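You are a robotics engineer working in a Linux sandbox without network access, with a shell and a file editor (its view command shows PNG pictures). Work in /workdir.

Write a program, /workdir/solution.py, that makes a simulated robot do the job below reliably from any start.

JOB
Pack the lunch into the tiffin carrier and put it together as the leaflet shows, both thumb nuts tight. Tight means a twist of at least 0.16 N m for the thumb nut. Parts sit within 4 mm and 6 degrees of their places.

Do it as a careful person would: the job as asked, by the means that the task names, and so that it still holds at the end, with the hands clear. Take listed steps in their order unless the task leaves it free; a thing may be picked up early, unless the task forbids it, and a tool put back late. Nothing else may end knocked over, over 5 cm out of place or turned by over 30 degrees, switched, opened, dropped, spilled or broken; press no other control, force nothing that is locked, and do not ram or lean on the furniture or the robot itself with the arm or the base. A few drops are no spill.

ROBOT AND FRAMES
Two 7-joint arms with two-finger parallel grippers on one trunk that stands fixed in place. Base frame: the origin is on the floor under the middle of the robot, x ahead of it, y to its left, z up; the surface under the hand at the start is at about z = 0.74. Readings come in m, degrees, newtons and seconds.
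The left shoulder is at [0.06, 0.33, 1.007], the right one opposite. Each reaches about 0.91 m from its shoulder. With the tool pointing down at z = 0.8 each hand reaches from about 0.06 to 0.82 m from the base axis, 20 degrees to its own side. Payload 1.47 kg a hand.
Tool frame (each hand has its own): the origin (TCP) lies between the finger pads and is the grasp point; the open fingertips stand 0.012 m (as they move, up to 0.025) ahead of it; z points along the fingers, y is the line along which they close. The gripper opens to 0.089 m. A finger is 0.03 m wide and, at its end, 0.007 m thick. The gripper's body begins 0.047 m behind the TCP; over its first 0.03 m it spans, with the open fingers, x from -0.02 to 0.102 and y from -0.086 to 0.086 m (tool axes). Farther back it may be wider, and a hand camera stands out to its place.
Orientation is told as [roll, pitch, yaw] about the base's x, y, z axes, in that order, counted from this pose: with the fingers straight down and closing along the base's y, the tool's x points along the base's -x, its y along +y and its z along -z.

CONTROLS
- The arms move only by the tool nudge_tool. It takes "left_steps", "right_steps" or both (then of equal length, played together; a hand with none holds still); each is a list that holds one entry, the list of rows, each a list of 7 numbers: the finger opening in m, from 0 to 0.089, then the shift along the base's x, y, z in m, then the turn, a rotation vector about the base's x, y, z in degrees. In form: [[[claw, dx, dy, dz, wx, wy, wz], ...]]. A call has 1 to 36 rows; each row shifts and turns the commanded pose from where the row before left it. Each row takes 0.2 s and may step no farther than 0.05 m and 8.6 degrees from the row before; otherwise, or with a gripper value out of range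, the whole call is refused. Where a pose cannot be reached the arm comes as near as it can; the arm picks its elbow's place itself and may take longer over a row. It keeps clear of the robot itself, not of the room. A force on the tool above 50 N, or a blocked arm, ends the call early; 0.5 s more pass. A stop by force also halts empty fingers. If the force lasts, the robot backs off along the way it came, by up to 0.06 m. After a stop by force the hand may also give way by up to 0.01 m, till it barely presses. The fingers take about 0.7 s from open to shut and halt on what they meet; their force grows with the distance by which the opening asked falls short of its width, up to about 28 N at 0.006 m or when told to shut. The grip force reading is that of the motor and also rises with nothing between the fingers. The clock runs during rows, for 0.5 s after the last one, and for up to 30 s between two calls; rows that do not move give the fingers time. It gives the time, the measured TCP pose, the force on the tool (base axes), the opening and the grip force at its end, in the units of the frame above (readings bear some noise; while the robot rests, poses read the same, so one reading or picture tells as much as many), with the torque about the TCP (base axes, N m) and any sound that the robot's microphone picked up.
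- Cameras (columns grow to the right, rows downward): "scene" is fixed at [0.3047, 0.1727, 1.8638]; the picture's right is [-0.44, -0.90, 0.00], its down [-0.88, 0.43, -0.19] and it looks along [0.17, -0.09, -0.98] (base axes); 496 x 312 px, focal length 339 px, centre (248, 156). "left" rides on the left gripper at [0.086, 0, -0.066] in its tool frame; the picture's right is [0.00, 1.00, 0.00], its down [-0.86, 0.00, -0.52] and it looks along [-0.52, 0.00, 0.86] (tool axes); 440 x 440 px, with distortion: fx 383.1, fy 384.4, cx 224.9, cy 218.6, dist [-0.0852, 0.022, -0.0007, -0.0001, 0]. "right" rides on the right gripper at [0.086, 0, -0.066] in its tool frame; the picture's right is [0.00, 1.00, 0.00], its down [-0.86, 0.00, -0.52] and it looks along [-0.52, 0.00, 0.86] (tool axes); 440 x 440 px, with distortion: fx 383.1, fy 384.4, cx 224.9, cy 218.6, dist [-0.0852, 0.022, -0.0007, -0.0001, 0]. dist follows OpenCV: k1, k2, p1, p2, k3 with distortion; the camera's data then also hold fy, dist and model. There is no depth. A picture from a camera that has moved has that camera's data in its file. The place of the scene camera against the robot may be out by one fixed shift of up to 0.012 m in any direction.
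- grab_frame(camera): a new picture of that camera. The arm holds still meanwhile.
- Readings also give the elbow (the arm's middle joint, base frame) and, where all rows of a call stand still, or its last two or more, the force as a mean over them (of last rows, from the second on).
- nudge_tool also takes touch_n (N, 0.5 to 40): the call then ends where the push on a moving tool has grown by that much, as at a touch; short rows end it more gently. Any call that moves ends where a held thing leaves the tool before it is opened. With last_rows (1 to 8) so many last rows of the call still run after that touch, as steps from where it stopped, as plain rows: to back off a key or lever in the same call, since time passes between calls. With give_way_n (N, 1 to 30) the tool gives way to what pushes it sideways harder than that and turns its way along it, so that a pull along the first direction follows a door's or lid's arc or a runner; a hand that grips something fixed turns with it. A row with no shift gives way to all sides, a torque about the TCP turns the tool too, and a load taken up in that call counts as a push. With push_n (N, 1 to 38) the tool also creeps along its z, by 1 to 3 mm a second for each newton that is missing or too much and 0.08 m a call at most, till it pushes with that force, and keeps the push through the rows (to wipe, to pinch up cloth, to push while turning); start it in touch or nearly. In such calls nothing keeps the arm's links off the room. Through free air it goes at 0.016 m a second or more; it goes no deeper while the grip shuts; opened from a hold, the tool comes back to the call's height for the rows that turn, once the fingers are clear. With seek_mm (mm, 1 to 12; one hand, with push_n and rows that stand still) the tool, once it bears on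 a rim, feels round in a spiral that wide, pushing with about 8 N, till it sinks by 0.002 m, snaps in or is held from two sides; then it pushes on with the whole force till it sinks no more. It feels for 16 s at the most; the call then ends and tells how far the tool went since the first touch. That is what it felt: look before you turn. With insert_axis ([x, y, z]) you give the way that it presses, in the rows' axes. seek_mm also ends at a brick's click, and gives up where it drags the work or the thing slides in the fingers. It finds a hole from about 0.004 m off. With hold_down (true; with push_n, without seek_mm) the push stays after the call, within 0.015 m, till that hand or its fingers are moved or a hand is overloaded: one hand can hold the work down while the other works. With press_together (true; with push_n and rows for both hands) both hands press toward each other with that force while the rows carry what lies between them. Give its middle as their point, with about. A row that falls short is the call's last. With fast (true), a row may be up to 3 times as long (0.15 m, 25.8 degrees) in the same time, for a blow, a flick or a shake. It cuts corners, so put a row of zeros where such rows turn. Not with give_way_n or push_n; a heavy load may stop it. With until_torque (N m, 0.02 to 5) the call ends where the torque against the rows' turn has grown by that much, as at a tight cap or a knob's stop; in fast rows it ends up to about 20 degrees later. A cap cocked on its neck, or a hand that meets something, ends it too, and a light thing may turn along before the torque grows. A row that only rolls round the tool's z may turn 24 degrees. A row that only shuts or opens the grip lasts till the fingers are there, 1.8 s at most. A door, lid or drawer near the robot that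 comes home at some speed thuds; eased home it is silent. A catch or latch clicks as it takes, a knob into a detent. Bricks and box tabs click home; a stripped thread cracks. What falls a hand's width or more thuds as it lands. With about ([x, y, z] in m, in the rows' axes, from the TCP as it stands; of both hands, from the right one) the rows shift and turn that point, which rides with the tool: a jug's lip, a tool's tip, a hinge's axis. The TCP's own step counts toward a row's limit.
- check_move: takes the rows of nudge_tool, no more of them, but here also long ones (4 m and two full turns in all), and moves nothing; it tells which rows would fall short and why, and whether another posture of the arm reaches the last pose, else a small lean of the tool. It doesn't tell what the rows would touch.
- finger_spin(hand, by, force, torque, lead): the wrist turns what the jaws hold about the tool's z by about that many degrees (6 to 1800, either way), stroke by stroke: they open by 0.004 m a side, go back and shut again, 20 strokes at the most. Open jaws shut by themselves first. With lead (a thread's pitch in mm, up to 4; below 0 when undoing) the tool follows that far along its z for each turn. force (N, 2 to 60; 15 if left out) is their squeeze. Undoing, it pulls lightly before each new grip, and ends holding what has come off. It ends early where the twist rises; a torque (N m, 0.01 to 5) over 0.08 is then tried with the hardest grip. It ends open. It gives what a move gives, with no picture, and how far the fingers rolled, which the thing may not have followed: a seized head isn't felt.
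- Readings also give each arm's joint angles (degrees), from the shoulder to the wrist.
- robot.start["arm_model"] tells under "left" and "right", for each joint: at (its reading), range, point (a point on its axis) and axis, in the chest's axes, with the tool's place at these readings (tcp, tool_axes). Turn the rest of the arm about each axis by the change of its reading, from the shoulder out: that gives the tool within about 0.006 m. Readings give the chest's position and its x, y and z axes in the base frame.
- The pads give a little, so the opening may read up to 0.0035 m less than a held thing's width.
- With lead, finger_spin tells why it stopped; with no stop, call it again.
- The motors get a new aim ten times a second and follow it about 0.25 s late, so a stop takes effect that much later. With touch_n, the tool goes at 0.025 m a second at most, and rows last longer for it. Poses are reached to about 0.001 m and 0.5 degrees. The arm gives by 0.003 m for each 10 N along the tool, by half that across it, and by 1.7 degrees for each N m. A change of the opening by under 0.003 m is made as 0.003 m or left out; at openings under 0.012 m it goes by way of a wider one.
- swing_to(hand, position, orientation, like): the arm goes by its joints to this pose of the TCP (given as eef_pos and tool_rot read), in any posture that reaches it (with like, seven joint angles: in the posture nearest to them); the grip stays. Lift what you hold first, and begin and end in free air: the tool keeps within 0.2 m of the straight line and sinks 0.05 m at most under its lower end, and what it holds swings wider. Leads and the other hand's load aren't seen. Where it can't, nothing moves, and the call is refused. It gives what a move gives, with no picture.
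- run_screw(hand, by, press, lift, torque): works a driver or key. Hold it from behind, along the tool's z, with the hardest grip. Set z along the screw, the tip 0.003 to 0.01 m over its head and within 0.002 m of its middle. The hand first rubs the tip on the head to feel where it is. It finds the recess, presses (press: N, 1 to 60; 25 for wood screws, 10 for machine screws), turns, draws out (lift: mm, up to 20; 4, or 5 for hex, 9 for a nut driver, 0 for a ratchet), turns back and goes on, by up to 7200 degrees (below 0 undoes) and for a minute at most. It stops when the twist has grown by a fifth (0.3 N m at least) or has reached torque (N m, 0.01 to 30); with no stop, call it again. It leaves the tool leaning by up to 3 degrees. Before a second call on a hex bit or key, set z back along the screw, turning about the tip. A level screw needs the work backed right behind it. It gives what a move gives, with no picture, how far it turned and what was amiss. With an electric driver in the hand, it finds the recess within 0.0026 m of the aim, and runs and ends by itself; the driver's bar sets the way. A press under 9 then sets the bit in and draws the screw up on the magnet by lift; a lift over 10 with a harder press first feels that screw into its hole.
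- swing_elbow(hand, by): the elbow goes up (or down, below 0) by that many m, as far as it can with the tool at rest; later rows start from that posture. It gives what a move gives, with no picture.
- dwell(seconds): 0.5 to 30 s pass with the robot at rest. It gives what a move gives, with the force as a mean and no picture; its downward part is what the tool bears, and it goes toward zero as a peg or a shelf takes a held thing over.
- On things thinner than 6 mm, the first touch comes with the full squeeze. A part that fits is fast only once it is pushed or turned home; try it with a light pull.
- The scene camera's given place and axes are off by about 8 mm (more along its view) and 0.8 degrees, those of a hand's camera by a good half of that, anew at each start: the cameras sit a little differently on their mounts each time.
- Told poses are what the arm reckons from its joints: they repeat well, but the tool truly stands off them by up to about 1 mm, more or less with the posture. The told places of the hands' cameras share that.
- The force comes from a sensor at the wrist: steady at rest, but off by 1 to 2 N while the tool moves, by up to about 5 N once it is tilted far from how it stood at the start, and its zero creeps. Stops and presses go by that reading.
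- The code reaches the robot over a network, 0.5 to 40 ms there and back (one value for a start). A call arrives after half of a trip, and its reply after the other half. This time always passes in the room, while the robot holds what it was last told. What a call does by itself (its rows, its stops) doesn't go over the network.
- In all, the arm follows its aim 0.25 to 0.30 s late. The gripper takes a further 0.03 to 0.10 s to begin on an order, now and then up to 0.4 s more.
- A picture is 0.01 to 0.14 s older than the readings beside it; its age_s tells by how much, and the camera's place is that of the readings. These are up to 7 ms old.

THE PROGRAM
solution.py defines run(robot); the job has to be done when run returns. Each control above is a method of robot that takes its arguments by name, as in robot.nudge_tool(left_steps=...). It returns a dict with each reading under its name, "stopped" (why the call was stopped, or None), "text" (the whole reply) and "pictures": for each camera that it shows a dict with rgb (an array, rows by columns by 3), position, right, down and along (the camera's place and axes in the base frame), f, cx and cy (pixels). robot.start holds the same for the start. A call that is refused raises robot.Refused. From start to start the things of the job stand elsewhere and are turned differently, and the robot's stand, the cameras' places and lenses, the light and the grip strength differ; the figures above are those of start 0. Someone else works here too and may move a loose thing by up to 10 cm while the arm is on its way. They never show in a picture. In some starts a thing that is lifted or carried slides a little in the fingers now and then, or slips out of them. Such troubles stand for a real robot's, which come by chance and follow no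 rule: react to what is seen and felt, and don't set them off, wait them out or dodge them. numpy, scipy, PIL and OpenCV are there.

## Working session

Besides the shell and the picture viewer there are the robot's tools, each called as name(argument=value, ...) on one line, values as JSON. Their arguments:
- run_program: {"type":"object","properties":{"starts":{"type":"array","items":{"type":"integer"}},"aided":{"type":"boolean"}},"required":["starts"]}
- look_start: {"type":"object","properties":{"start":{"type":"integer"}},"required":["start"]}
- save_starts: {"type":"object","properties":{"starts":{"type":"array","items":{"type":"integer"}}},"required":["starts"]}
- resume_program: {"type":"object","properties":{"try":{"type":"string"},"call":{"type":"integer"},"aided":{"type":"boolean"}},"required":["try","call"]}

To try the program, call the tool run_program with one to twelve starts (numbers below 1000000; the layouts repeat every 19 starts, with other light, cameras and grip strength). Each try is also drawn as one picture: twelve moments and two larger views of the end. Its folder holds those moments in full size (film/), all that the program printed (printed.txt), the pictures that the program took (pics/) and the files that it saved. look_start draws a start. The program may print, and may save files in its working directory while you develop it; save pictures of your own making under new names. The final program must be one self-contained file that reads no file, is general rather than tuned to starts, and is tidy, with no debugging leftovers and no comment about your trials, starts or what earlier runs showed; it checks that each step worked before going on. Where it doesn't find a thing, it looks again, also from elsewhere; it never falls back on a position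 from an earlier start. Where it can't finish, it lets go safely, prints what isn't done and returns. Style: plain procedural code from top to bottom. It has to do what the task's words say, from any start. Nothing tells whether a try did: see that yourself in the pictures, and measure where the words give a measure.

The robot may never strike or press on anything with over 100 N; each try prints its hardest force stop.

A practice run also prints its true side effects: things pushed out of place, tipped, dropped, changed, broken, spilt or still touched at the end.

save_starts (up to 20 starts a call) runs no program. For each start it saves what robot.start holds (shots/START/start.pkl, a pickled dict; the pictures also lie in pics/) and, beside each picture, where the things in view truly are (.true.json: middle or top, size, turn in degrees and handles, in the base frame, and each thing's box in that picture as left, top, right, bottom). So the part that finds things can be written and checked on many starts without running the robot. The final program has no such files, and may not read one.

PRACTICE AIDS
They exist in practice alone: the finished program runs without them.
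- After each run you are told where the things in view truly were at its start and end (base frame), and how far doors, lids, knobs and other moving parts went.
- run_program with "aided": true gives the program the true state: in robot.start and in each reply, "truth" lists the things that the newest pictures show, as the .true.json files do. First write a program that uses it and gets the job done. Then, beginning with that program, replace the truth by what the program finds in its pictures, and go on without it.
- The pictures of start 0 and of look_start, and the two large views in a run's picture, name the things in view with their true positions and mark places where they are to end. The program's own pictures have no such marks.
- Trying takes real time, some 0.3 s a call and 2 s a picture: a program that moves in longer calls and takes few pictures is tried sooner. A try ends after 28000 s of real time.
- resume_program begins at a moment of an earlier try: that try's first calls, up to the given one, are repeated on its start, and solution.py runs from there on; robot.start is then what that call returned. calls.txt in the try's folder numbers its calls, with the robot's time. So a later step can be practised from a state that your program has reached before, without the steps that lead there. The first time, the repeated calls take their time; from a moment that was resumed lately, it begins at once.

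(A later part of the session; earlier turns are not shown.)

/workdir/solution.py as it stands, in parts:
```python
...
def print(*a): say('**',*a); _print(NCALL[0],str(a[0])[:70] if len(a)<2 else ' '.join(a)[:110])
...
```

```bash
cd /workdir && for s in 0 1 7; do echo "== $s"; awk '/install\(.handle/{f=1} f' runs/017_start$s/dbg.txt | grep -v "held\|seen\|look \|take \|put " | cut -c1-150; done
```

```text
== 0
 827 1071s == install('handle',)
 836 1080s carrier right 144 [0.5593 0.0227 0.74  ] 96.42 m0.67/0.43  [-0.7  2.7  0.2] y0.4 t0/0
 871 1120s   lower 10.5 left 2.7 z 1.0161 [0.6, -0.2, -1.0] [-0.05, 0.07, -0.01]
 884 1132s   lower 10.5 left 2.4 z 1.0162 [0.2, -0.6, -0.8] [-0.1, 0.04, -0.01]
 897 1144s   lower 10.5 left 3.4 z 1.0168 [0.7, -0.7, -1.2] [-0.03, 0.03, -0.02]
 910 1157s   lower 10.5 left 1.4 z 1.015 [0.2, 0.1, -1.5] [0.01, 0.02, -0.01]
 913 1163s   lower 52.6 left 2.2 z 0.9643 [0.6, 0.0, 1.9] [-0.18, 0.09, -0.08]
 927 1180s carrier right 154 [0.5598 0.0222 0.74  ] 96.12 m0.47/0.39  [-0.2  2.2  0.2] y0.1 t0/0
 927 1180s confirm handle m0.76 fit [-0.8 -0.4 -0.1] -0 t1 seat  [-0.2  1.2  0. ] y0.1 t0/0
 927 1180s == install('nut 1',)
 936 1190s carrier right 157 [0.5594 0.0226 0.74  ] 95.91 m0.49/0.38  [-0.6  2.6  0.2] y-0.1 t0/0
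 976 1242s   lower 28.0 left 2.6 z 0.7787 [0.6, 0.7, -0.6] [-0.06, 0.04, -0.01]
 992 1261s carrier right 164 [0.5605 0.0215 0.74  ] 96.20 m0.36/0.41  [0.5 1.5 0.2] y0.2 t0/0
1025 1300s   lower 10.5 left 4.5 z 0.9644 [-0.5, 0.3, -1.0] [-0.07, 0.05, 0.0]
1038 1312s   lower 10.5 left 5.3 z 0.9649 [0.3, 0.1, -0.6] [-0.01, 0.06, 0.01]
1051 1324s   lower 10.5 left 5.5 z 0.9646 [0.2, 0.1, -1.2] [-0.08, 0.07, 0.01]
1064 1336s   lower 10.5 left 3.4 z 0.9632 [0.0, -0.2, -0.9] [-0.05, 0.1, 0.01]
1073 1344s   lower 10.5 left -0.0 z 0.9598 [0.2, 0.4, -1.4] [-0.04, 0.05, 0.01]
1074 1346s   lower 4.9 left 2.7 z 0.9576 [0.2, 0.5, -0.7] [-0.1, 0.05, 0.0]
1084 1414s   spin 1070.0 [0.567, -0.0565, 0.9556] [-0.03, 0.08, 0.0] [0.4, 0.4, -0.9]
1085 1483s   spin 1080.0 [0.5684, -0.0568, 0.9535] [-0.03, 0.06, 0.0] [0.3, 0.4, -1.1]
1086 1505s   stop finger_spin the twist at the wrist rose to the torque asked for
1086 1505s   spin 47.0 [0.5684, -0.057, 0.9535] [-0.04, 0.06, 0.01] [0.3, 0.5, -0.9]
1098 1520s carrier right 175 [0.5598 0.0201 0.74  ] 96.09 m0.52/0.74  [-0.2  1.1  0.2] y0.1 t0/0
1098 1520s confirm nut 1 m0.92 fit [-0.1  0.  -0.6] -0 t1 seat  [0.  0.5 0. ] y0.0 t0/0
1098 1520s == install('nut 2',)
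1107 1530s carrier right 178 [0.5597 0.0201 0.74  ] 96.08 m0.56/0.67  [-0.3  1.1  0.2] y0.1 t0/0
1146 1577s   lower 10.5 left -0.8 z 0.9605 [0.2, 0.1, -1.4] [0.01, 0.05, 0.01]
1147 1578s   lower 4.4 left 2.9 z 0.959 [0.2, 0.5, -1.3] [-0.04, 0.06, 0.02]
1157 1647s   spin 1060.0 [0.5504, 0.0977, 0.9546] [-0.04, 0.04, 0.0] [0.1, 0.5, -1.4]
1158 1708s   spin 900.0 [0.5505, 0.0987, 0.9512] [-0.07, 0.02, 0.0] [0.0, 0.7, -1.3]
1159 1742s   stop finger_spin the twist at the wrist rose to the torque asked for
1159 1742s   spin 182.0 [0.5506, 0.0982, 0.9502] [-0.07, 0.03, 0.01] [0.1, 0.7, -1.2]
1171 1756s carrier right 185 [0.5596 0.0222 0.74  ] 96.95 m0.55/0.75  [-0.4  0.2  0.2] y-0.0 t0/0
1171 1756s confirm nut 2 m0.88 fit [-0.3 -0.4 -0.4] -1 t1 seat  [-0.7  0.6  0. ] y0.0 t0/0
1171 1756s ** The carrier is packed and both nuts are tight.
1176 1765s == end 2894 s real, 53 s cpu
== 1
 787  981s == install('handle',)
 796  990s carrier right 134 [0.5284 0.0016 0.74  ] 90.96 m0.48/0.47  [ 1.4 -1.4  0.2] y-0.0 t0/0
 829 1031s   lower 10.5 left -0.2 z 1.0142 [-0.2, 0.0, -0.8] [-0.05, 0.02, -0.02]
 832 1037s   lower 50.8 left 1.8 z 0.9651 [-0.4, 0.0, 2.6] [-0.16, 0.09, 0.0]
 846 1052s carrier right 141 [0.5289 0.0019 0.74  ] 91.61 m0.47/0.49  [ 1.9 -1.1  0.2] y0.6 t0/0
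 846 1052s confirm handle m0.82 fit [ 0.5  0.9 -0.9] -0 t0 seat  [ 0.9 -1.1  0. ] y0.6 t0/0
 846 1052s == install('nut 1',)
 855 1060s carrier right 144 [0.529  0.0018 0.74  ] 91.65 m0.47/0.49  [ 2.  -1.2  0.2] y0.7 t0/0
 895 1113s   lower 28.0 left 2.7 z 0.7791 [0.1, -0.2, 0.1] [0.04, 0.02, 0.01]
 911 1130s carrier right 151 [0.5291 0.002  0.74  ] 91.57 m0.47/0.44  [ 2.1 -1.   0.2] y0.6 t0/0
 950 1174s   lower 10.5 left 4.9 z 0.9647 [0.0, 0.3, -0.2] [-0.03, 0.07, 0.0]
 963 1185s   lower 10.5 left 5.7 z 0.9655 [0.7, 0.0, -0.1] [-0.01, 0.12, 0.0]
 972 1193s   lower 10.5 left 4.9 z 0.9649 [0.3, 0.1, -0.6] [-0.03, 0.08, 0.0]
 985 1204s   lower 10.5 left 4.7 z 0.9645 [0.1, -0.2, -0.3] [0.0, 0.07, 0.01]
 998 1215s   lower 10.5 left 3.0 z 0.9639 [0.0, -0.1, -0.6] [0.03, 0.12, 0.01]
1011 1226s   lower 10.5 left 5.2 z 0.9652 [-0.2, 0.2, -0.5] [0.01, 0.05, 0.0]
1024 1237s   lower 10.5 left 6.3 z 0.9655 [0.4, 0.2, -0.1] [-0.03, 0.05, 0.01]
1037 1248s   lower 10.5 left 5.9 z 0.9648 [-0.1, -0.2, -0.4] [-0.01, 0.1, 0.01]
1050 1258s   lower 10.5 left 5.2 z 0.9649 [-0.2, -0.4, -0.2] [0.03, 0.09, 0.01]
1063 1270s   lower 10.5 left 4.6 z 0.9644 [0.1, -0.4, -0.2] [0.01, 0.11, 0.02]
1076 1281s   lower 10.5 left 4.8 z 0.9644 [-0.3, -0.1, -0.7] [0.04, 0.06, 0.02]
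1089 1292s   lower 10.5 left 6.0 z 0.9658 [0.6, 0.1, -0.2] [-0.01, 0.09, 0.02]
1102 1303s   lower 10.5 left 5.3 z 0.9655 [0.4, 0.1, 0.1] [-0.02, 0.07, 0.02]
1115 1314s   lower 10.5 left 4.9 z 0.9643 [0.3, -0.6, -0.7] [-0.05, 0.08, 0.01]
1124 1323s   lower 10.5 left 0.2 z 0.96 [0.3, 0.3, -0.9] [0.0, 0.03, 0.01]
1125 1324s   lower 5.0 left 3.0 z 0.958 [0.3, 0.1, -0.6] [0.04, 0.08, 0.03]
1135 1393s   spin 1060.0 [0.5264, -0.0757, 0.9542] [0.05, 0.05, 0.01] [0.2, -0.4, -0.5]
1136 1462s   spin 1080.0 [0.5232, -0.0777, 0.9508] [0.05, 0.09, 0.02] [0.5, -0.3, -0.5]
1137 1495s   stop finger_spin the twist at the wrist rose to the torque asked for
1137 1495s   spin 190.0 [0.5234, -0.0776, 0.9499] [-0.01, 0.04, 0.01] [0.2, 0.0, -0.5]
1149 1508s carrier right 172 [ 5.256e-01 -3.000e-04  7.400e-01] 89.48 m0.58/0.63  [ 0.6 -1.3  0.2] y0.5 t0/0
1149 1508s confirm nut 1 m0.92 fit [-1.1  0.4 -1.3] 2 t1 seat  [ 1.9 -1.3  0. ] y0.0 t0/0
1149 1508s == install('nut 2',)
1158 1516s carrier right 175 [ 5.256e-01 -5.000e-04  7.400e-01] 89.44 m0.50/0.54  [ 0.6 -1.5  0.2] y0.4 t0/0
1197 1559s   lower 10.5 left 0.9 z 0.9599 [0.7, 0.4, -0.8] [-0.02, 0.04, 0.01]
1198 1560s   lower 5.1 left 3.1 z 0.9579 [0.2, 0.3, -0.5] [0.0, 0.05, 0.0]
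1208 1629s   spin 1050.0 [0.5275, 0.0769, 0.9526] [-0.02, 0.03, 0.01] [0.2, 0.1, -0.8]
1209 1698s   spin 900.0 [0.5265, 0.0792, 0.9479] [-0.02, 0.04, 0.01] [0.2, 0.1, -0.8]
1210 1732s   stop finger_spin the twist at the wrist rose to the torque asked for
1210 1732s   spin 183.0 [0.5264, 0.0784, 0.9472] [0.03, 0.02, 0.0] [0.1, -0.2, -0.9]
1222 1745s carrier right 182 [0.5256 0.0018 0.74  ] 89.58 m0.48/0.63  [ 0.6 -1.2  0.2] y0.6 t0/0
1222 1745s confirm nut 2 m0.82 fit [-0.3  0.2 -0.8] -1 t1 seat  [ 0.2 -1.2  0. ] y0.0 t0/0
1222 1745s ** The carrier is packed and both nuts are tight.
1227 1752s == end 3065 s real, 50 s cpu
== 7
 819 1055s == install('handle',)
 828 1064s carrier right 140 [0.3515 0.1488 0.74  ] -71.09 m0.74/0.70  [-0.5 -0.2  0.2] y-0.1 t0/0
 867 1114s   lower 10.5 left 0.0 z 1.0139 [-0.1, -0.9, -0.3] [0.17, 0.0, -0.03]
 870 1121s   lower 51.4 left 2.6 z 0.9653 [-0.9, -1.1, 3.8] [0.02, -0.02, -0.04]
 884 1137s carrier right 147 [0.3516 0.1489 0.74  ] -70.64 m0.55/0.48  [-0.4 -0.1  0.2] y0.4 t0/0
 884 1137s confirm handle m0.82 fit [-0.3 -0.2 -0. ] -0 t0 seat  [-0.4 -0.1  0. ] y0.4 t0/0
 884 1137s == install('nut 1',)
 893 1145s carrier right 150 [0.351  0.1489 0.74  ] -70.68 m0.47/0.52  [-1.  -0.1  0.2] y0.3 t0/0
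 906 1163s ** Setback: the fingers met something at the nut 1.
 954 1215s   wall -0.530 missing []
 963 1230s carrier right 169 [0.3513 0.149  0.74  ] -70.66 m0.48/0.57  [-0.7  0.   0.2] y0.3 t0/0
1003 1281s   lower 28.0 left 3.6 z 0.7795 [0.1, -0.7, 0.6] [0.16, -0.02, -0.07]
1019 1300s carrier right 176 [0.3522 0.149  0.74  ] -70.77 m0.62/0.48  [0.2 0.  0.2] y0.2 t0/0
1058 1347s   lower 10.5 left 0.9 z 0.9609 [-0.6, -0.5, -0.1] [0.13, -0.07, -0.03]
1059 1348s   lower 5.8 left 3.3 z 0.9584 [-0.4, -0.5, 0.4] [0.14, -0.04, -0.02]
1063 1412s   spin 1050.0 [0.3771, 0.0747, 0.9561] [0.15, -0.05, -0.03] [-0.4, -0.7, 0.3]
1064 1472s   spin 900.0 [0.3763, 0.0744, 0.9538] [0.16, -0.05, -0.03] [-0.4, -0.7, 0.6]
1065 1506s   stop finger_spin the twist at the wrist rose to the torque asked for
1065 1506s   spin 257.0 [0.375, 0.075, 0.9536] [0.16, -0.03, -0.03] [-0.3, -0.6, 0.6]
1077 1519s carrier right 183 [0.3505 0.1479 0.74  ] -71.38 m0.51/0.82  [-0.5 -0.1  0.2] y0.6 t0/0
1077 1519s confirm nut 1 m0.91 fit [ 0.1  0.1 -0.1] 0 t1 seat  [ 0.1 -0.  -0. ] y0.0 t0/0
1077 1519s == install('nut 2',)
1087 1532s carrier left 186 [0.3511 0.148  0.74  ] -71.27 m0.41/0.56  [0.1 0.  0.2] y0.7 t0/0
1126 1579s   lower 10.5 left 5.0 z 0.9645 [0.3, -1.0, 0.2] [0.04, -0.06, -0.01]
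1139 1590s   lower 10.5 left 5.8 z 0.9638 [0.6, -0.1, 0.7] [0.0, -0.04, -0.01]
1146 1597s   lower 10.5 left 6.4 z 0.9643 [1.6, -1.6, 1.1] [-0.02, -0.1, -0.01]
1159 1608s   lower 10.5 left 8.4 z 0.9657 [-0.1, -0.4, 0.7] [0.04, -0.06, -0.02]
1172 1620s   lower 10.5 left 7.3 z 0.9657 [-0.3, -0.1, 0.6] [0.01, -0.04, -0.01]
1185 1631s   lower 10.5 left 7.3 z 0.9657 [-0.4, -0.6, 0.3] [0.06, -0.09, -0.01]
1198 1643s   lower 10.5 left 6.8 z 0.9648 [0.0, 0.2, 0.3] [-0.04, -0.11, -0.02]
1211 1654s   lower 10.5 left 5.2 z 0.9644 [1.8, -1.6, 1.2] [0.01, -0.14, -0.02]
1224 1666s   lower 10.5 left 7.3 z 0.9655 [-0.3, -0.4, 0.3] [0.05, -0.05, -0.01]
1231 1672s   lower 10.5 left 6.4 z 0.9649 [0.3, -0.1, 0.1] [0.0, -0.1, 0.0]
1244 1684s   lower 10.5 left 6.9 z 0.9656 [0.0, 0.1, 0.4] [-0.04, -0.06, -0.01]
1257 1697s   lower 10.5 left -0.5 z 0.9579 [-1.1, -0.2, -0.9] [0.04, -0.02, 0.0]
1258 1698s   lower 4.4 left 4.4 z 0.9579 [-0.3, -0.5, 0.1] [0.03, 0.0, -0.01]
1268 1770s   spin 1140.0 [0.3285, 0.2276, 0.9568] [0.01, -0.01, -0.01] [0.1, -0.2, 0.4]
1269 1840s   spin 804.0 [0.3324, 0.2348, 0.9561] [0.01, -0.02, 0.0] [0.0, -0.2, 0.6]
1270 1856s   stop finger_spin the twist at the wrist rose to the torque asked for
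1270 1856s   spin 58.0 [0.3328, 0.2351, 0.9557] [0.04, -0.04, 0.0] [-0.1, -0.4, 0.6]
1282 1869s carrier left 204 [0.3502 0.1607 0.74  ] -77.44 m0.64/0.80  [0.2 0.7 0.2] y0.6 t0/0
1282 1869s confirm nut 2 m0.92 fit [0.  0.2 0.2] -1 t0 seat  [0.5 0.9 0. ] y0.0 t0/0
1282 1869s ** The carrier is packed and both nuts are tight.
1287 1876s == end 3239 s real, 54 s cpu
```

```bash
cd /workdir && for s in 3 4 6; do echo "== $s"; awk '/install\(.pink/{f=1} /install\(.nut 1/{f=0} f' runs/017_start$s/dbg.txt | grep  "confirm\|lower" | cut -c1-150 | tail -14; done; ls runs/017_start3 | grep -v "^d[0-9]"; tail -5 runs/017_start3/calls.txt | cut -c1-200
```

```text
== 3
 616  796s   lower 10.5 left -0.1 z 0.9535 [-1.0, -0.9, -1.0] [0.09, -0.08, 0.01]
 619  803s   lower 56.9 left 2.5 z 0.8992 [-0.8, -0.4, 0.7] [0.07, -0.12, 0.03]
 634  819s confirm pink tier m0.79 fit [-0.2  0.6 -0.6] -0 t0 seat  [-0.5 -0.3  0. ] y0.3 t0/0
 676  872s   lower 73.8 left 0.1 z 0.8763 [-0.9, 0.2, -0.3] [-0.03, -0.16, 0.02]
 691  887s confirm noodles m0.56 fit [0.4 2.  0. ] -5 t0 seat  [-0.5 -1.2  0. ] y-0.7 t0/0
 739  948s   lower 26.7 left 2.4 z 0.9256 [0.0, 0.2, 0.3] [-0.07, 0.02, 0.03]
 753  965s confirm lid m0.91 fit [-0.  -0.3 -0.5] -0 t0 seat  [-0.   1.2  0.5] y0.0 t0/0
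 801 1022s   lower 10.5 left 0.3 z 1.0143 [-0.2, 0.3, -1.2] [-0.07, -0.02, 0.02]
 804 1028s   lower 50.8 left 1.9 z 0.9656 [-0.6, -0.3, 1.8] [-0.08, -0.01, 0.02]
 818 1043s confirm handle m0.81 fit [ 0.2  0.6 -0.5] -0 t0 seat  [-0.   0.2  0. ] y0.7 t0/0
== 4
 939 1200s   lower 10.5 left -0.3 z 0.9545 [-0.1, 0.2, -1.2] [-0.07, -0.13, 0.01]
 942 1207s   lower 57.4 left 3.2 z 0.9006 [-0.1, 0.2, 0.8] [0.01, -0.09, 0.0]
 957 1224s confirm pink tier m0.78 fit [-0.2  0.9  0.1] 0 t0 seat  [-0.1  0.2  0. ] y-0.6 t0/0
1006 1284s   lower 73.7 left 0.3 z 0.8767 [-0.1, -0.1, -0.4] [0.02, -0.07, -0.03]
1021 1300s confirm noodles m0.70 fit [-0.2  0.   0. ] 3 t0 seat  [0.6 0.1 0. ] y-0.7 t0/0
1070 1355s   lower 27.7 left 2.5 z 0.9253 [-0.6, -0.5, 2.8] [-0.11, 0.01, -0.04]
1085 1374s confirm lid m0.95 fit [ 0.3 -0.5 -0.2] 0 t0 seat  [-0.3  0.5  0.5] y0.0 t0/0
1133 1430s   lower 10.5 left 0.4 z 1.0155 [-0.4, -0.3, -1.1] [0.03, -0.11, -0.02]
1136 1436s   lower 51.5 left 1.5 z 0.9656 [-0.7, -0.9, 1.7] [0.11, -0.07, -0.01]
1150 1454s confirm handle m0.83 fit [-0.  -1.4 -0.1] -0 t1 seat  [-0.8 -0.6  0. ] y-0.2 t0/0
== 6
 647  834s   lower 10.5 left 0.8 z 0.9548 [-0.6, -0.8, -1.3] [0.07, -0.15, 0.01]
 650  841s   lower 57.8 left 2.8 z 0.8997 [-1.9, -0.1, 2.8] [0.12, -0.02, 0.1]
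 665  858s confirm pink tier m0.75 fit [-1.2  0.3 -0.4] 0 t0 seat  [-0.6 -0.9  0. ] y-0.5 t0/0
1032 1314s   lower 73.0 left 0.2 z 0.8771 [0.0, 0.3, -0.3] [-0.04, 0.02, -0.01]
1047 1330s confirm noodles m0.65 fit [ 0.4 -0.2  0. ] 2 t0 seat  [-0.5 -0.2  0. ] y0.0 t0/0
1096 1390s   lower 26.8 left 2.5 z 0.9255 [-0.9, -0.8, 3.2] [-0.01, 0.05, 0.01]
1111 1408s confirm lid m0.88 fit [0.1 0.1 0.2] -0 t0 seat  [-0.3 -0.3  0.5] y0.0 t0/0
1153 1456s   lower 10.5 left -0.6 z 1.0139 [-0.1, 0.0, -0.3] [-0.01, 0.01, -0.04]
1156 1462s   lower 51.1 left 2.1 z 0.9651 [-0.1, -1.0, 2.0] [0.15, 0.11, 0.01]
1170 1478s confirm handle m0.77 fit [ 0.3 -0.7  0.3] 0 t1 seat  [-0.9  0.   0. ] y-0.4 t0/0
calls.txt
dbg.txt
film
film.png
log.pkl
pics
printed.txt
solution.py
state_0002.pkl
state_0121.pkl
state_0190.pkl
state_0256.pkl
state_0321.pkl
state_0388.pkl
state_0446.pkl
state_0567.pkl
state_0634.pkl
state_0691.pkl
state_0753.pkl
state_0818.pkl
state_1166.pkl
1162 1636.4 s nudge_tool
1163 1637.3 s nudge_tool
1164 1638.3 s nudge_tool
1165 1639.3 s nudge_tool
1166 1641.6 s swing_to
```

```bash
cd /workdir && sed -n 946,964p runs/017_start3/calls.txt; grep -n finger_spin runs/017_start{4,6}/calls.txt; cat > /tmp/exp1.py <<'EOF'
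import numpy as np
def run(robot):
    def look(tag):
        r=robot.grab_frame(camera='scene')
        T={}
        for t in r['truth']:
            if t['name'] in ('tiffin frame','pink tier','carrying handle','tiffin lid','green tier'): T[t['name'][:9]]=(np.round(t['centre'],4).tolist(),t['yaw'],t['tilt'])
            if t['name']=='thumb nut' and t['centre'][2]>0.9: T['nut']=(np.round(t['centre'],4).tolist(),t['yaw'])
        print(tag,r['time_s'],T.get('tiffin fr'),T.get('pink tier'),T.get('carrying '),T.get('nut'))
    def spin(**k):
        r=robot.finger_spin(hand='right',lead=1.0,**k)
        print('spin',k,r['stopped'],r.get('fingers rolled'),r['right_eef_pos'],r['right_moment'],r['time_s'])
        return r
    look('start')
    for i in range(4):
        r=spin(by=1800,force=15)
        look('spun')
        if r['stopped']: print(r['text'][:900]); break
    for tq in (None,0.04,0.08,0.12,0.17,0.21):
        if tq: spin(by=360,force=15,torque=tq); look('after')
        robot.dwell(seconds=10); look('dwell')
EOF
cp /tmp/exp1.py solution.py
```

```text
946 1188.5 s nudge_tool
947 1189.5 s nudge_tool
948 1192.0 s nudge_tool
949 1193.3 s nudge_tool
950 1194.5 s nudge_tool
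951 1195.4 s nudge_tool
952 1196.2 s nudge_tool
953 1197.2 s nudge_tool
954 1197.9 s nudge_tool
955 1198.9 s nudge_tool
956 1199.7 s nudge_tool
957 1200.6 s nudge_tool
958 1201.4 s nudge_tool
959 1263.3 s finger_spin
960 1323.4 s finger_spin
961 1394.9 s finger_spin
962 1395.8 s nudge_tool
963 1396.8 s nudge_tool
964 1398.0 s nudge_tool
runs/017_start4/calls.txt:1209:1209 1577.5 s finger_spin
runs/017_start4/calls.txt:1210:1210 1645.8 s finger_spin
runs/017_start4/calls.txt:1211:1211 1690.9 s finger_spin
runs/017_start6/calls.txt:1242:1242 1614.1 s finger_spin
runs/017_start6/calls.txt:1243:1243 1682.7 s finger_spin
runs/017_start6/calls.txt:1244:1244 1707.1 s finger_spin
```

resume_program(try="017_start3", call=960, aided=true)

```text
start 3: the program crashed; ended at 1323 s after 1 calls; force stops 0; side effects: none; picture: runs/018_start3/film.png
truly, at the start (base frame, m): tiffin frame middle [0.416, 0.119, 0.838], turned -79.0 degrees; green tier middle [0.326, 0.511, 0.776], turned -159.0 degrees; yellow tier middle [0.343, 0.323, 0.776], turned -90.0 degrees; pink tier middle [0.562, 0.433, 0.776], turned 111.0 degrees; sticky rice parcel middle [0.414, -0.335, 0.759], turned 6.0 degrees; dressing pot middle [0.5, -0.038, 0.765], turned 138.0 degrees; sticky rice parcel middle [0.267, 0.111, 0.754], turned 126.0 degrees; peanut pot middle [0.293, -0.344, 0.755], turned 97.0 degrees; noodle salad helping middle [0.42, -0.065, 0.765], turned 90.0 degrees; tiffin lid middle [0.469, -0.208, 0.764], turned 1.0 degrees; carrying handle middle [0.565, -0.13, 0.788], turned 90.0 degrees; thumb nut middle [0.261, -0.22, 0.747], turned 165.0 degrees; thumb nut middle [0.336, -0.192, 0.757], turned 68.0 degrees; lunch board middle [0.44, -0.16, 0.745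], turned -90.0 degrees; tier board middle [0.44, 0.416, 0.745], turned -89.0 degrees
truly, at the end (base frame, m): tiffin frame middle [0.415, 0.117, 0.838], turned -79.0 degrees; green tier middle [0.415, 0.115, 0.771], turned 101.0 degrees; yellow tier middle [0.416, 0.116, 0.819], turned -79.0 degrees; pink tier middle [0.416, 0.116, 0.867], turned 101.0 degrees; dressing pot middle [0.422, 0.089, 0.815], turned 89.0 degrees; tiffin lid middle [0.415, 0.115, 0.901], turned 27.0 degrees; carrying handle middle [0.416, 0.116, 0.921], turned 101.0 degrees; thumb nut middle [0.43, 0.041, 0.93], turned -98.0 degrees; thumb nut middle [0.336, -0.192, 0.757], turned 68.0 degrees; lunch board middle [0.44, -0.16, 0.745], turned -90.0 degrees; tier board middle [0.44, 0.416, 0.745], turned -89.0 degrees; tiffin leaflet middle [0.801, 0.084, 0.873], turned -85.0 degrees
Traceback (most recent call last):
  File "solution.py", line 14, in run
    look('start')
    ~~~~^^^^^^^^^
  File "solution.py", line 9, in look
    print(tag,r['time_s'],T.get('tiffin fr'),T.get('pink tier'),T.get('carrying '),T.get('nut'))
              ~^^^^^^^^^^
KeyError: 'time_s'
```

```bash
cd /workdir && sed -i "s/print(tag,r\['time_s'\],/print(tag,/" /tmp/exp1.py && cp /tmp/exp1.py solution.py && grep -n "print(tag" solution.py
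```

```text
9:        print(tag,T.get('tiffin fr'),T.get('pink tier'),T.get('carrying '),T.get('nut'))
```

resume_program(try="017_start3", call=960, aided=true)

```text
start 3: the program ran to its end; ended at 1461 s after 25 calls; force stops 0; side effects: none; picture: runs/019_start3/film.png
truly, at the start (base frame, m): tiffin frame middle [0.416, 0.119, 0.838], turned -79.0 degrees; green tier middle [0.326, 0.511, 0.776], turned -159.0 degrees; yellow tier middle [0.343, 0.323, 0.776], turned -90.0 degrees; pink tier middle [0.562, 0.433, 0.776], turned 111.0 degrees; sticky rice parcel middle [0.414, -0.335, 0.759], turned 6.0 degrees; dressing pot middle [0.5, -0.038, 0.765], turned 138.0 degrees; sticky rice parcel middle [0.267, 0.111, 0.754], turned 126.0 degrees; peanut pot middle [0.293, -0.344, 0.755], turned 97.0 degrees; noodle salad helping middle [0.42, -0.065, 0.765], turned 90.0 degrees; tiffin lid middle [0.469, -0.208, 0.764], turned 1.0 degrees; carrying handle middle [0.565, -0.13, 0.788], turned 90.0 degrees; thumb nut middle [0.261, -0.22, 0.747], turned 165.0 degrees; thumb nut middle [0.336, -0.192, 0.757], turned 68.0 degrees; lunch board middle [0.44, -0.16, 0.745], turned -90.0 degrees; tier board middle [0.44, 0.416, 0.745], turned -89.0 degrees
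truly, at the end (base frame, m): tiffin frame middle [0.507, 0.215, 0.838], turned -71.0 degrees; green tier middle [0.507, 0.214, 0.771], turned 109.0 degrees; yellow tier middle [0.508, 0.215, 0.819], turned -70.0 degrees; pink tier middle [0.508, 0.215, 0.868], turned 109.0 degrees; tiffin lid middle [0.509, 0.216, 0.903], turned 37.0 degrees; carrying handle middle [0.508, 0.214, 0.922], turned 110.0 degrees; thumb nut middle [0.533, 0.142, 0.93], turned -87.0 degrees; thumb nut middle [0.336, -0.192, 0.757], turned 68.0 degrees; lunch board middle [0.44, -0.16, 0.745], turned -90.0 degrees; tier board middle [0.441, 0.446, 0.745], turned -85.0 degrees; tiffin leaflet middle [0.801, 0.084, 0.873], turned -85.0 degrees

right_joint angles: [26.9, 11.1, 20.0, 106.5, -4.0, 61.9, 22.0]
right_elbow: [0.1448, -0.2659, 1.2851]
chest position: [-0.0, -0.0001, 1.0068]
chest axes: [[1.0, 0.0, 0.0], [0.0, 1.0, 0.0], [0.0, 0.0, 1.0]]
fingers rolled: 342.0
strokes: 7
stopped: it turns too hard, or the strokes slip, at about 0.28 N m
dwell ([0.436, 0.136, 0.838], -89.0, 0) ([0.437, 0.135, 0.867], 92.0, 0) ([0.437, 0.135, 0.921], 92.0, 0) ([0.438, 0.059, 0.93], -79.0)
spin {'by': 360, 'force': 15, 'torque': 0.04} the grip shut on nothing 1.0 [0.4278, 0.0468, 0.9509] [-0.02, -0.04, 0.02] 1400.0
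after ([0.458, 0.178, 0.838], -89.0, 0) ([0.458, 0.178, 0.867], 91.0, 1) ([0.458, 0.177, 0.921], 91.0, 1) ([0.458, 0.101, 0.93], -102.0)
dwell ([0.471, 0.193, 0.838], -87.0, 0) ([0.471, 0.193, 0.868], 93.0, 1) ([0.471, 0.192, 0.922], 93.0, 1) ([0.475, 0.116, 0.93], -105.0)
spin {'by': 360, 'force': 15, 'torque': 0.08} the jaws are shut, and hold nothing 0.0 [0.4278, 0.0468, 0.9509] [-0.02, -0.04, 0.02] 1412.6
after ([0.473, 0.195, 0.838], -86.0, 0) ([0.473, 0.195, 0.868], 94.0, 1) ([0.473, 0.194, 0.922], 94.0, 1) ([0.478, 0.118, 0.93], -104.0)
dwell ([0.483, 0.202, 0.838], -83.0, 0) ([0.484, 0.202, 0.868], 97.0, 1) ([0.484, 0.201, 0.922], 97.0, 1) ([0.493, 0.126, 0.93], -101.0)
spin {'by': 360, 'force': 15, 'torque': 0.12} the jaws are shut, and hold nothing 0.0 [0.4278, 0.0468, 0.9509] [-0.02, -0.06, 0.02] 1425.2
after ([0.485, 0.204, 0.838], -82.0, 0) ([0.486, 0.204, 0.868], 98.0, 1) ([0.486, 0.203, 0.922], 98.0, 1) ([0.496, 0.127, 0.93], -100.0)
dwell ([0.494, 0.21, 0.838], -78.0, 0) ([0.495, 0.21, 0.868], 102.0, 1) ([0.495, 0.209, 0.922], 102.0, 1) ([0.511, 0.134, 0.93], -96.0)
spin {'by': 360, 'force': 15, 'torque': 0.17} the jaws are shut, and hold nothing 0.0 [0.4278, 0.0468, 0.9509] [-0.02, -0.06, 0.02] 1437.8
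after ([0.496, 0.211, 0.838], -77.0, 0) ([0.496, 0.211, 0.868], 103.0, 1) ([0.496, 0.21, 0.922], 103.0, 1) ([0.513, 0.136, 0.93], -95.0)
dwell ([0.502, 0.212, 0.838], -74.0, 0) ([0.502, 0.212, 0.868], 106.0, 1) ([0.502, 0.211, 0.922], 106.0, 1) ([0.523, 0.138, 0.93], -91.0)
spin {'by': 360, 'force': 15, 'torque': 0.21} the jaws are shut, and hold nothing 0.0 [0.4278, 0.0468, 0.9509] [-0.02, -0.07, 0.02] 1450.5
after ([0.502, 0.212, 0.838], -73.0, 0) ([0.503, 0.212, 0.868], 107.0, 1) ([0.503, 0.211, 0.922], 107.0, 1) ([0.524, 0.139, 0.93], -90.0)
dwell ([0.507, 0.215, 0.838], -71.0, 0) ([0.508, 0.215, 0.868], 109.0, 1) ([0.508, 0.214, 0.922], 110.0, 1) ([0.533, 0.142, 0.93], -87.0)
```

```bash
cd /workdir && head -8 runs/019_start3/printed.txt | cut -c1-600; python - <<'EOF'
s=open('/tmp/exp1.py').read()
a=s.index("    for i in range(4):")
s=s[:a]+'''    for tq in (0.03,0.06,0.1,0.14,0.17,0.2):
        r=spin(by=720,force=15,torque=tq)
        if not r['stopped']: spin(by=720,force=15,torque=tq)
        robot.dwell(seconds=15); look('dwell')
'''
s=s.replace("print('spin',k,r['stopped']","print('spin',k['torque'],str(r['stopped'])[-40:],r.get('strokes')")
open('solution.py','w').write(s)
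EOF
```

```text
start ([0.415, 0.117, 0.838], -79.0, 0) ([0.416, 0.116, 0.867], 101.0, 0) ([0.416, 0.116, 0.921], 101.0, 0) ([0.43, 0.041, 0.93], -98.0)
spin {'by': 1800, 'force': 15} it turns too hard, or the strokes slip, at about 0.28 N m 342.0 [0.4286, 0.0461, 0.9539] [-0.01, -0.05, 0.01] 1375.4
spun ([0.428, 0.126, 0.838], -87.0, 0) ([0.428, 0.126, 0.867], 93.0, 0) ([0.428, 0.125, 0.921], 93.0, 0) ([0.432, 0.05, 0.93], -51.0)
time_s: 1375.4
left_eef_pos: [0.3599, 0.4998, 1.0802]
left_tool_rot: [0.1, 0.2, -149.9]
left_ft_force: [-0.8, -0.6, 0.3]
left_mean force: [-0.66, -0.63, 0.32]
```

resume_program(try="017_start3", call=960, aided=true)

```text
start 3: the program ran to its end; ended at 1501 s after 19 calls; force stops 0; side effects: none; picture: runs/020_start3/film.png
truly, at the start (base frame, m): tiffin frame middle [0.416, 0.119, 0.838], turned -79.0 degrees; green tier middle [0.326, 0.511, 0.776], turned -159.0 degrees; yellow tier middle [0.343, 0.323, 0.776], turned -90.0 degrees; pink tier middle [0.562, 0.433, 0.776], turned 111.0 degrees; sticky rice parcel middle [0.414, -0.335, 0.759], turned 6.0 degrees; dressing pot middle [0.5, -0.038, 0.765], turned 138.0 degrees; sticky rice parcel middle [0.267, 0.111, 0.754], turned 126.0 degrees; peanut pot middle [0.293, -0.344, 0.755], turned 97.0 degrees; noodle salad helping middle [0.42, -0.065, 0.765], turned 90.0 degrees; tiffin lid middle [0.469, -0.208, 0.764], turned 1.0 degrees; carrying handle middle [0.565, -0.13, 0.788], turned 90.0 degrees; thumb nut middle [0.261, -0.22, 0.747], turned 165.0 degrees; thumb nut middle [0.336, -0.192, 0.757], turned 68.0 degrees; lunch board middle [0.44, -0.16, 0.745], turned -90.0 degrees; tier board middle [0.44, 0.416, 0.745], turned -89.0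 degrees
truly, at the end (base frame, m): tiffin frame middle [0.467, 0.197, 0.838], turned -82.0 degrees; green tier middle [0.466, 0.195, 0.771], turned 98.0 degrees; yellow tier middle [0.467, 0.196, 0.819], turned -82.0 degrees; pink tier middle [0.467, 0.196, 0.867], turned 98.0 degrees; tiffin lid middle [0.467, 0.198, 0.902], turned 26.0 degrees; carrying handle middle [0.467, 0.196, 0.921], turned 98.0 degrees; thumb nut middle [0.478, 0.12, 0.93], turned -94.0 degrees; thumb nut middle [0.336, -0.192, 0.757], turned 68.0 degrees; lunch board middle [0.44, -0.16, 0.745], turned -90.0 degrees; tier board middle [0.44, 0.432, 0.745], turned -87.0 degrees; tiffin leaflet middle [0.801, 0.084, 0.873], turned -85.0 degrees
start ([0.415, 0.117, 0.838], -79.0, 0) ([0.416, 0.116, 0.867], 101.0, 0) ([0.416, 0.116, 0.921], 101.0, 0) ([0.43, 0.041, 0.93], -98.0)
spin 0.03 t the wrist rose to the torque asked for 2 24.0 [0.4299, 0.0413, 0.9549] [-0.02, -0.06, 0.01] 1344.1
dwell ([0.415, 0.117, 0.838], -79.0, 0) ([0.416, 0.116, 0.867], 101.0, 0) ([0.416, 0.116, 0.921], 101.0, 0) ([0.43, 0.041, 0.93], -121.0)
spin 0.06 t the wrist rose to the torque asked for 4 186.0 [0.4296, 0.0407, 0.9544] [-0.01, -0.07, 0.01] 1384.8
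dwell ([0.415, 0.116, 0.838], -79.0, 0) ([0.416, 0.116, 0.867], 101.0, 0) ([0.416, 0.116, 0.921], 101.0, 0) ([0.43, 0.041, 0.93], 39.0)
spin 0.1 t the wrist rose to the torque asked for 2 10.0 [0.4296, 0.0409, 0.9544] [0.02, -0.07, 0.02] 1411.7
dwell ([0.415, 0.116, 0.838], -79.0, 0) ([0.416, 0.116, 0.867], 101.0, 0) ([0.416, 0.116, 0.921], 101.0, 0) ([0.43, 0.041, 0.93], 20.0)
spin 0.14 t the wrist rose to the torque asked for 2 7.0 [0.4295, 0.0409, 0.9544] [-0.02, -0.06, 0.02] 1438.5
dwell ([0.418, 0.124, 0.838], -80.0, 0) ([0.419, 0.124, 0.867], 100.0, 0) ([0.419, 0.123, 0.921], 100.0, 0) ([0.432, 0.048, 0.93], -35.0)
spin 0.17 t the wrist rose to the torque asked for 2 28.0 [0.4265, 0.0456, 0.9555] [0.0, -0.02, 0.02] 1467.5
dwell ([0.449, 0.172, 0.838], -86.0, 0) ([0.449, 0.172, 0.867], 94.0, 0) ([0.449, 0.171, 0.921], 94.0, 0) ([0.454, 0.095, 0.93], -93.0)
spin 0.2 the jaws are shut, and hold nothing 0 0.0 [0.4266, 0.0456, 0.9555] [0.0, -0.04, 0.03] 1485.4
dwell ([0.467, 0.197, 0.838], -82.0, 0) ([0.467, 0.196, 0.868], 98.0, 1) ([0.467, 0.195, 0.922], 98.0, 1) ([0.478, 0.12, 0.93], -94.0)
```

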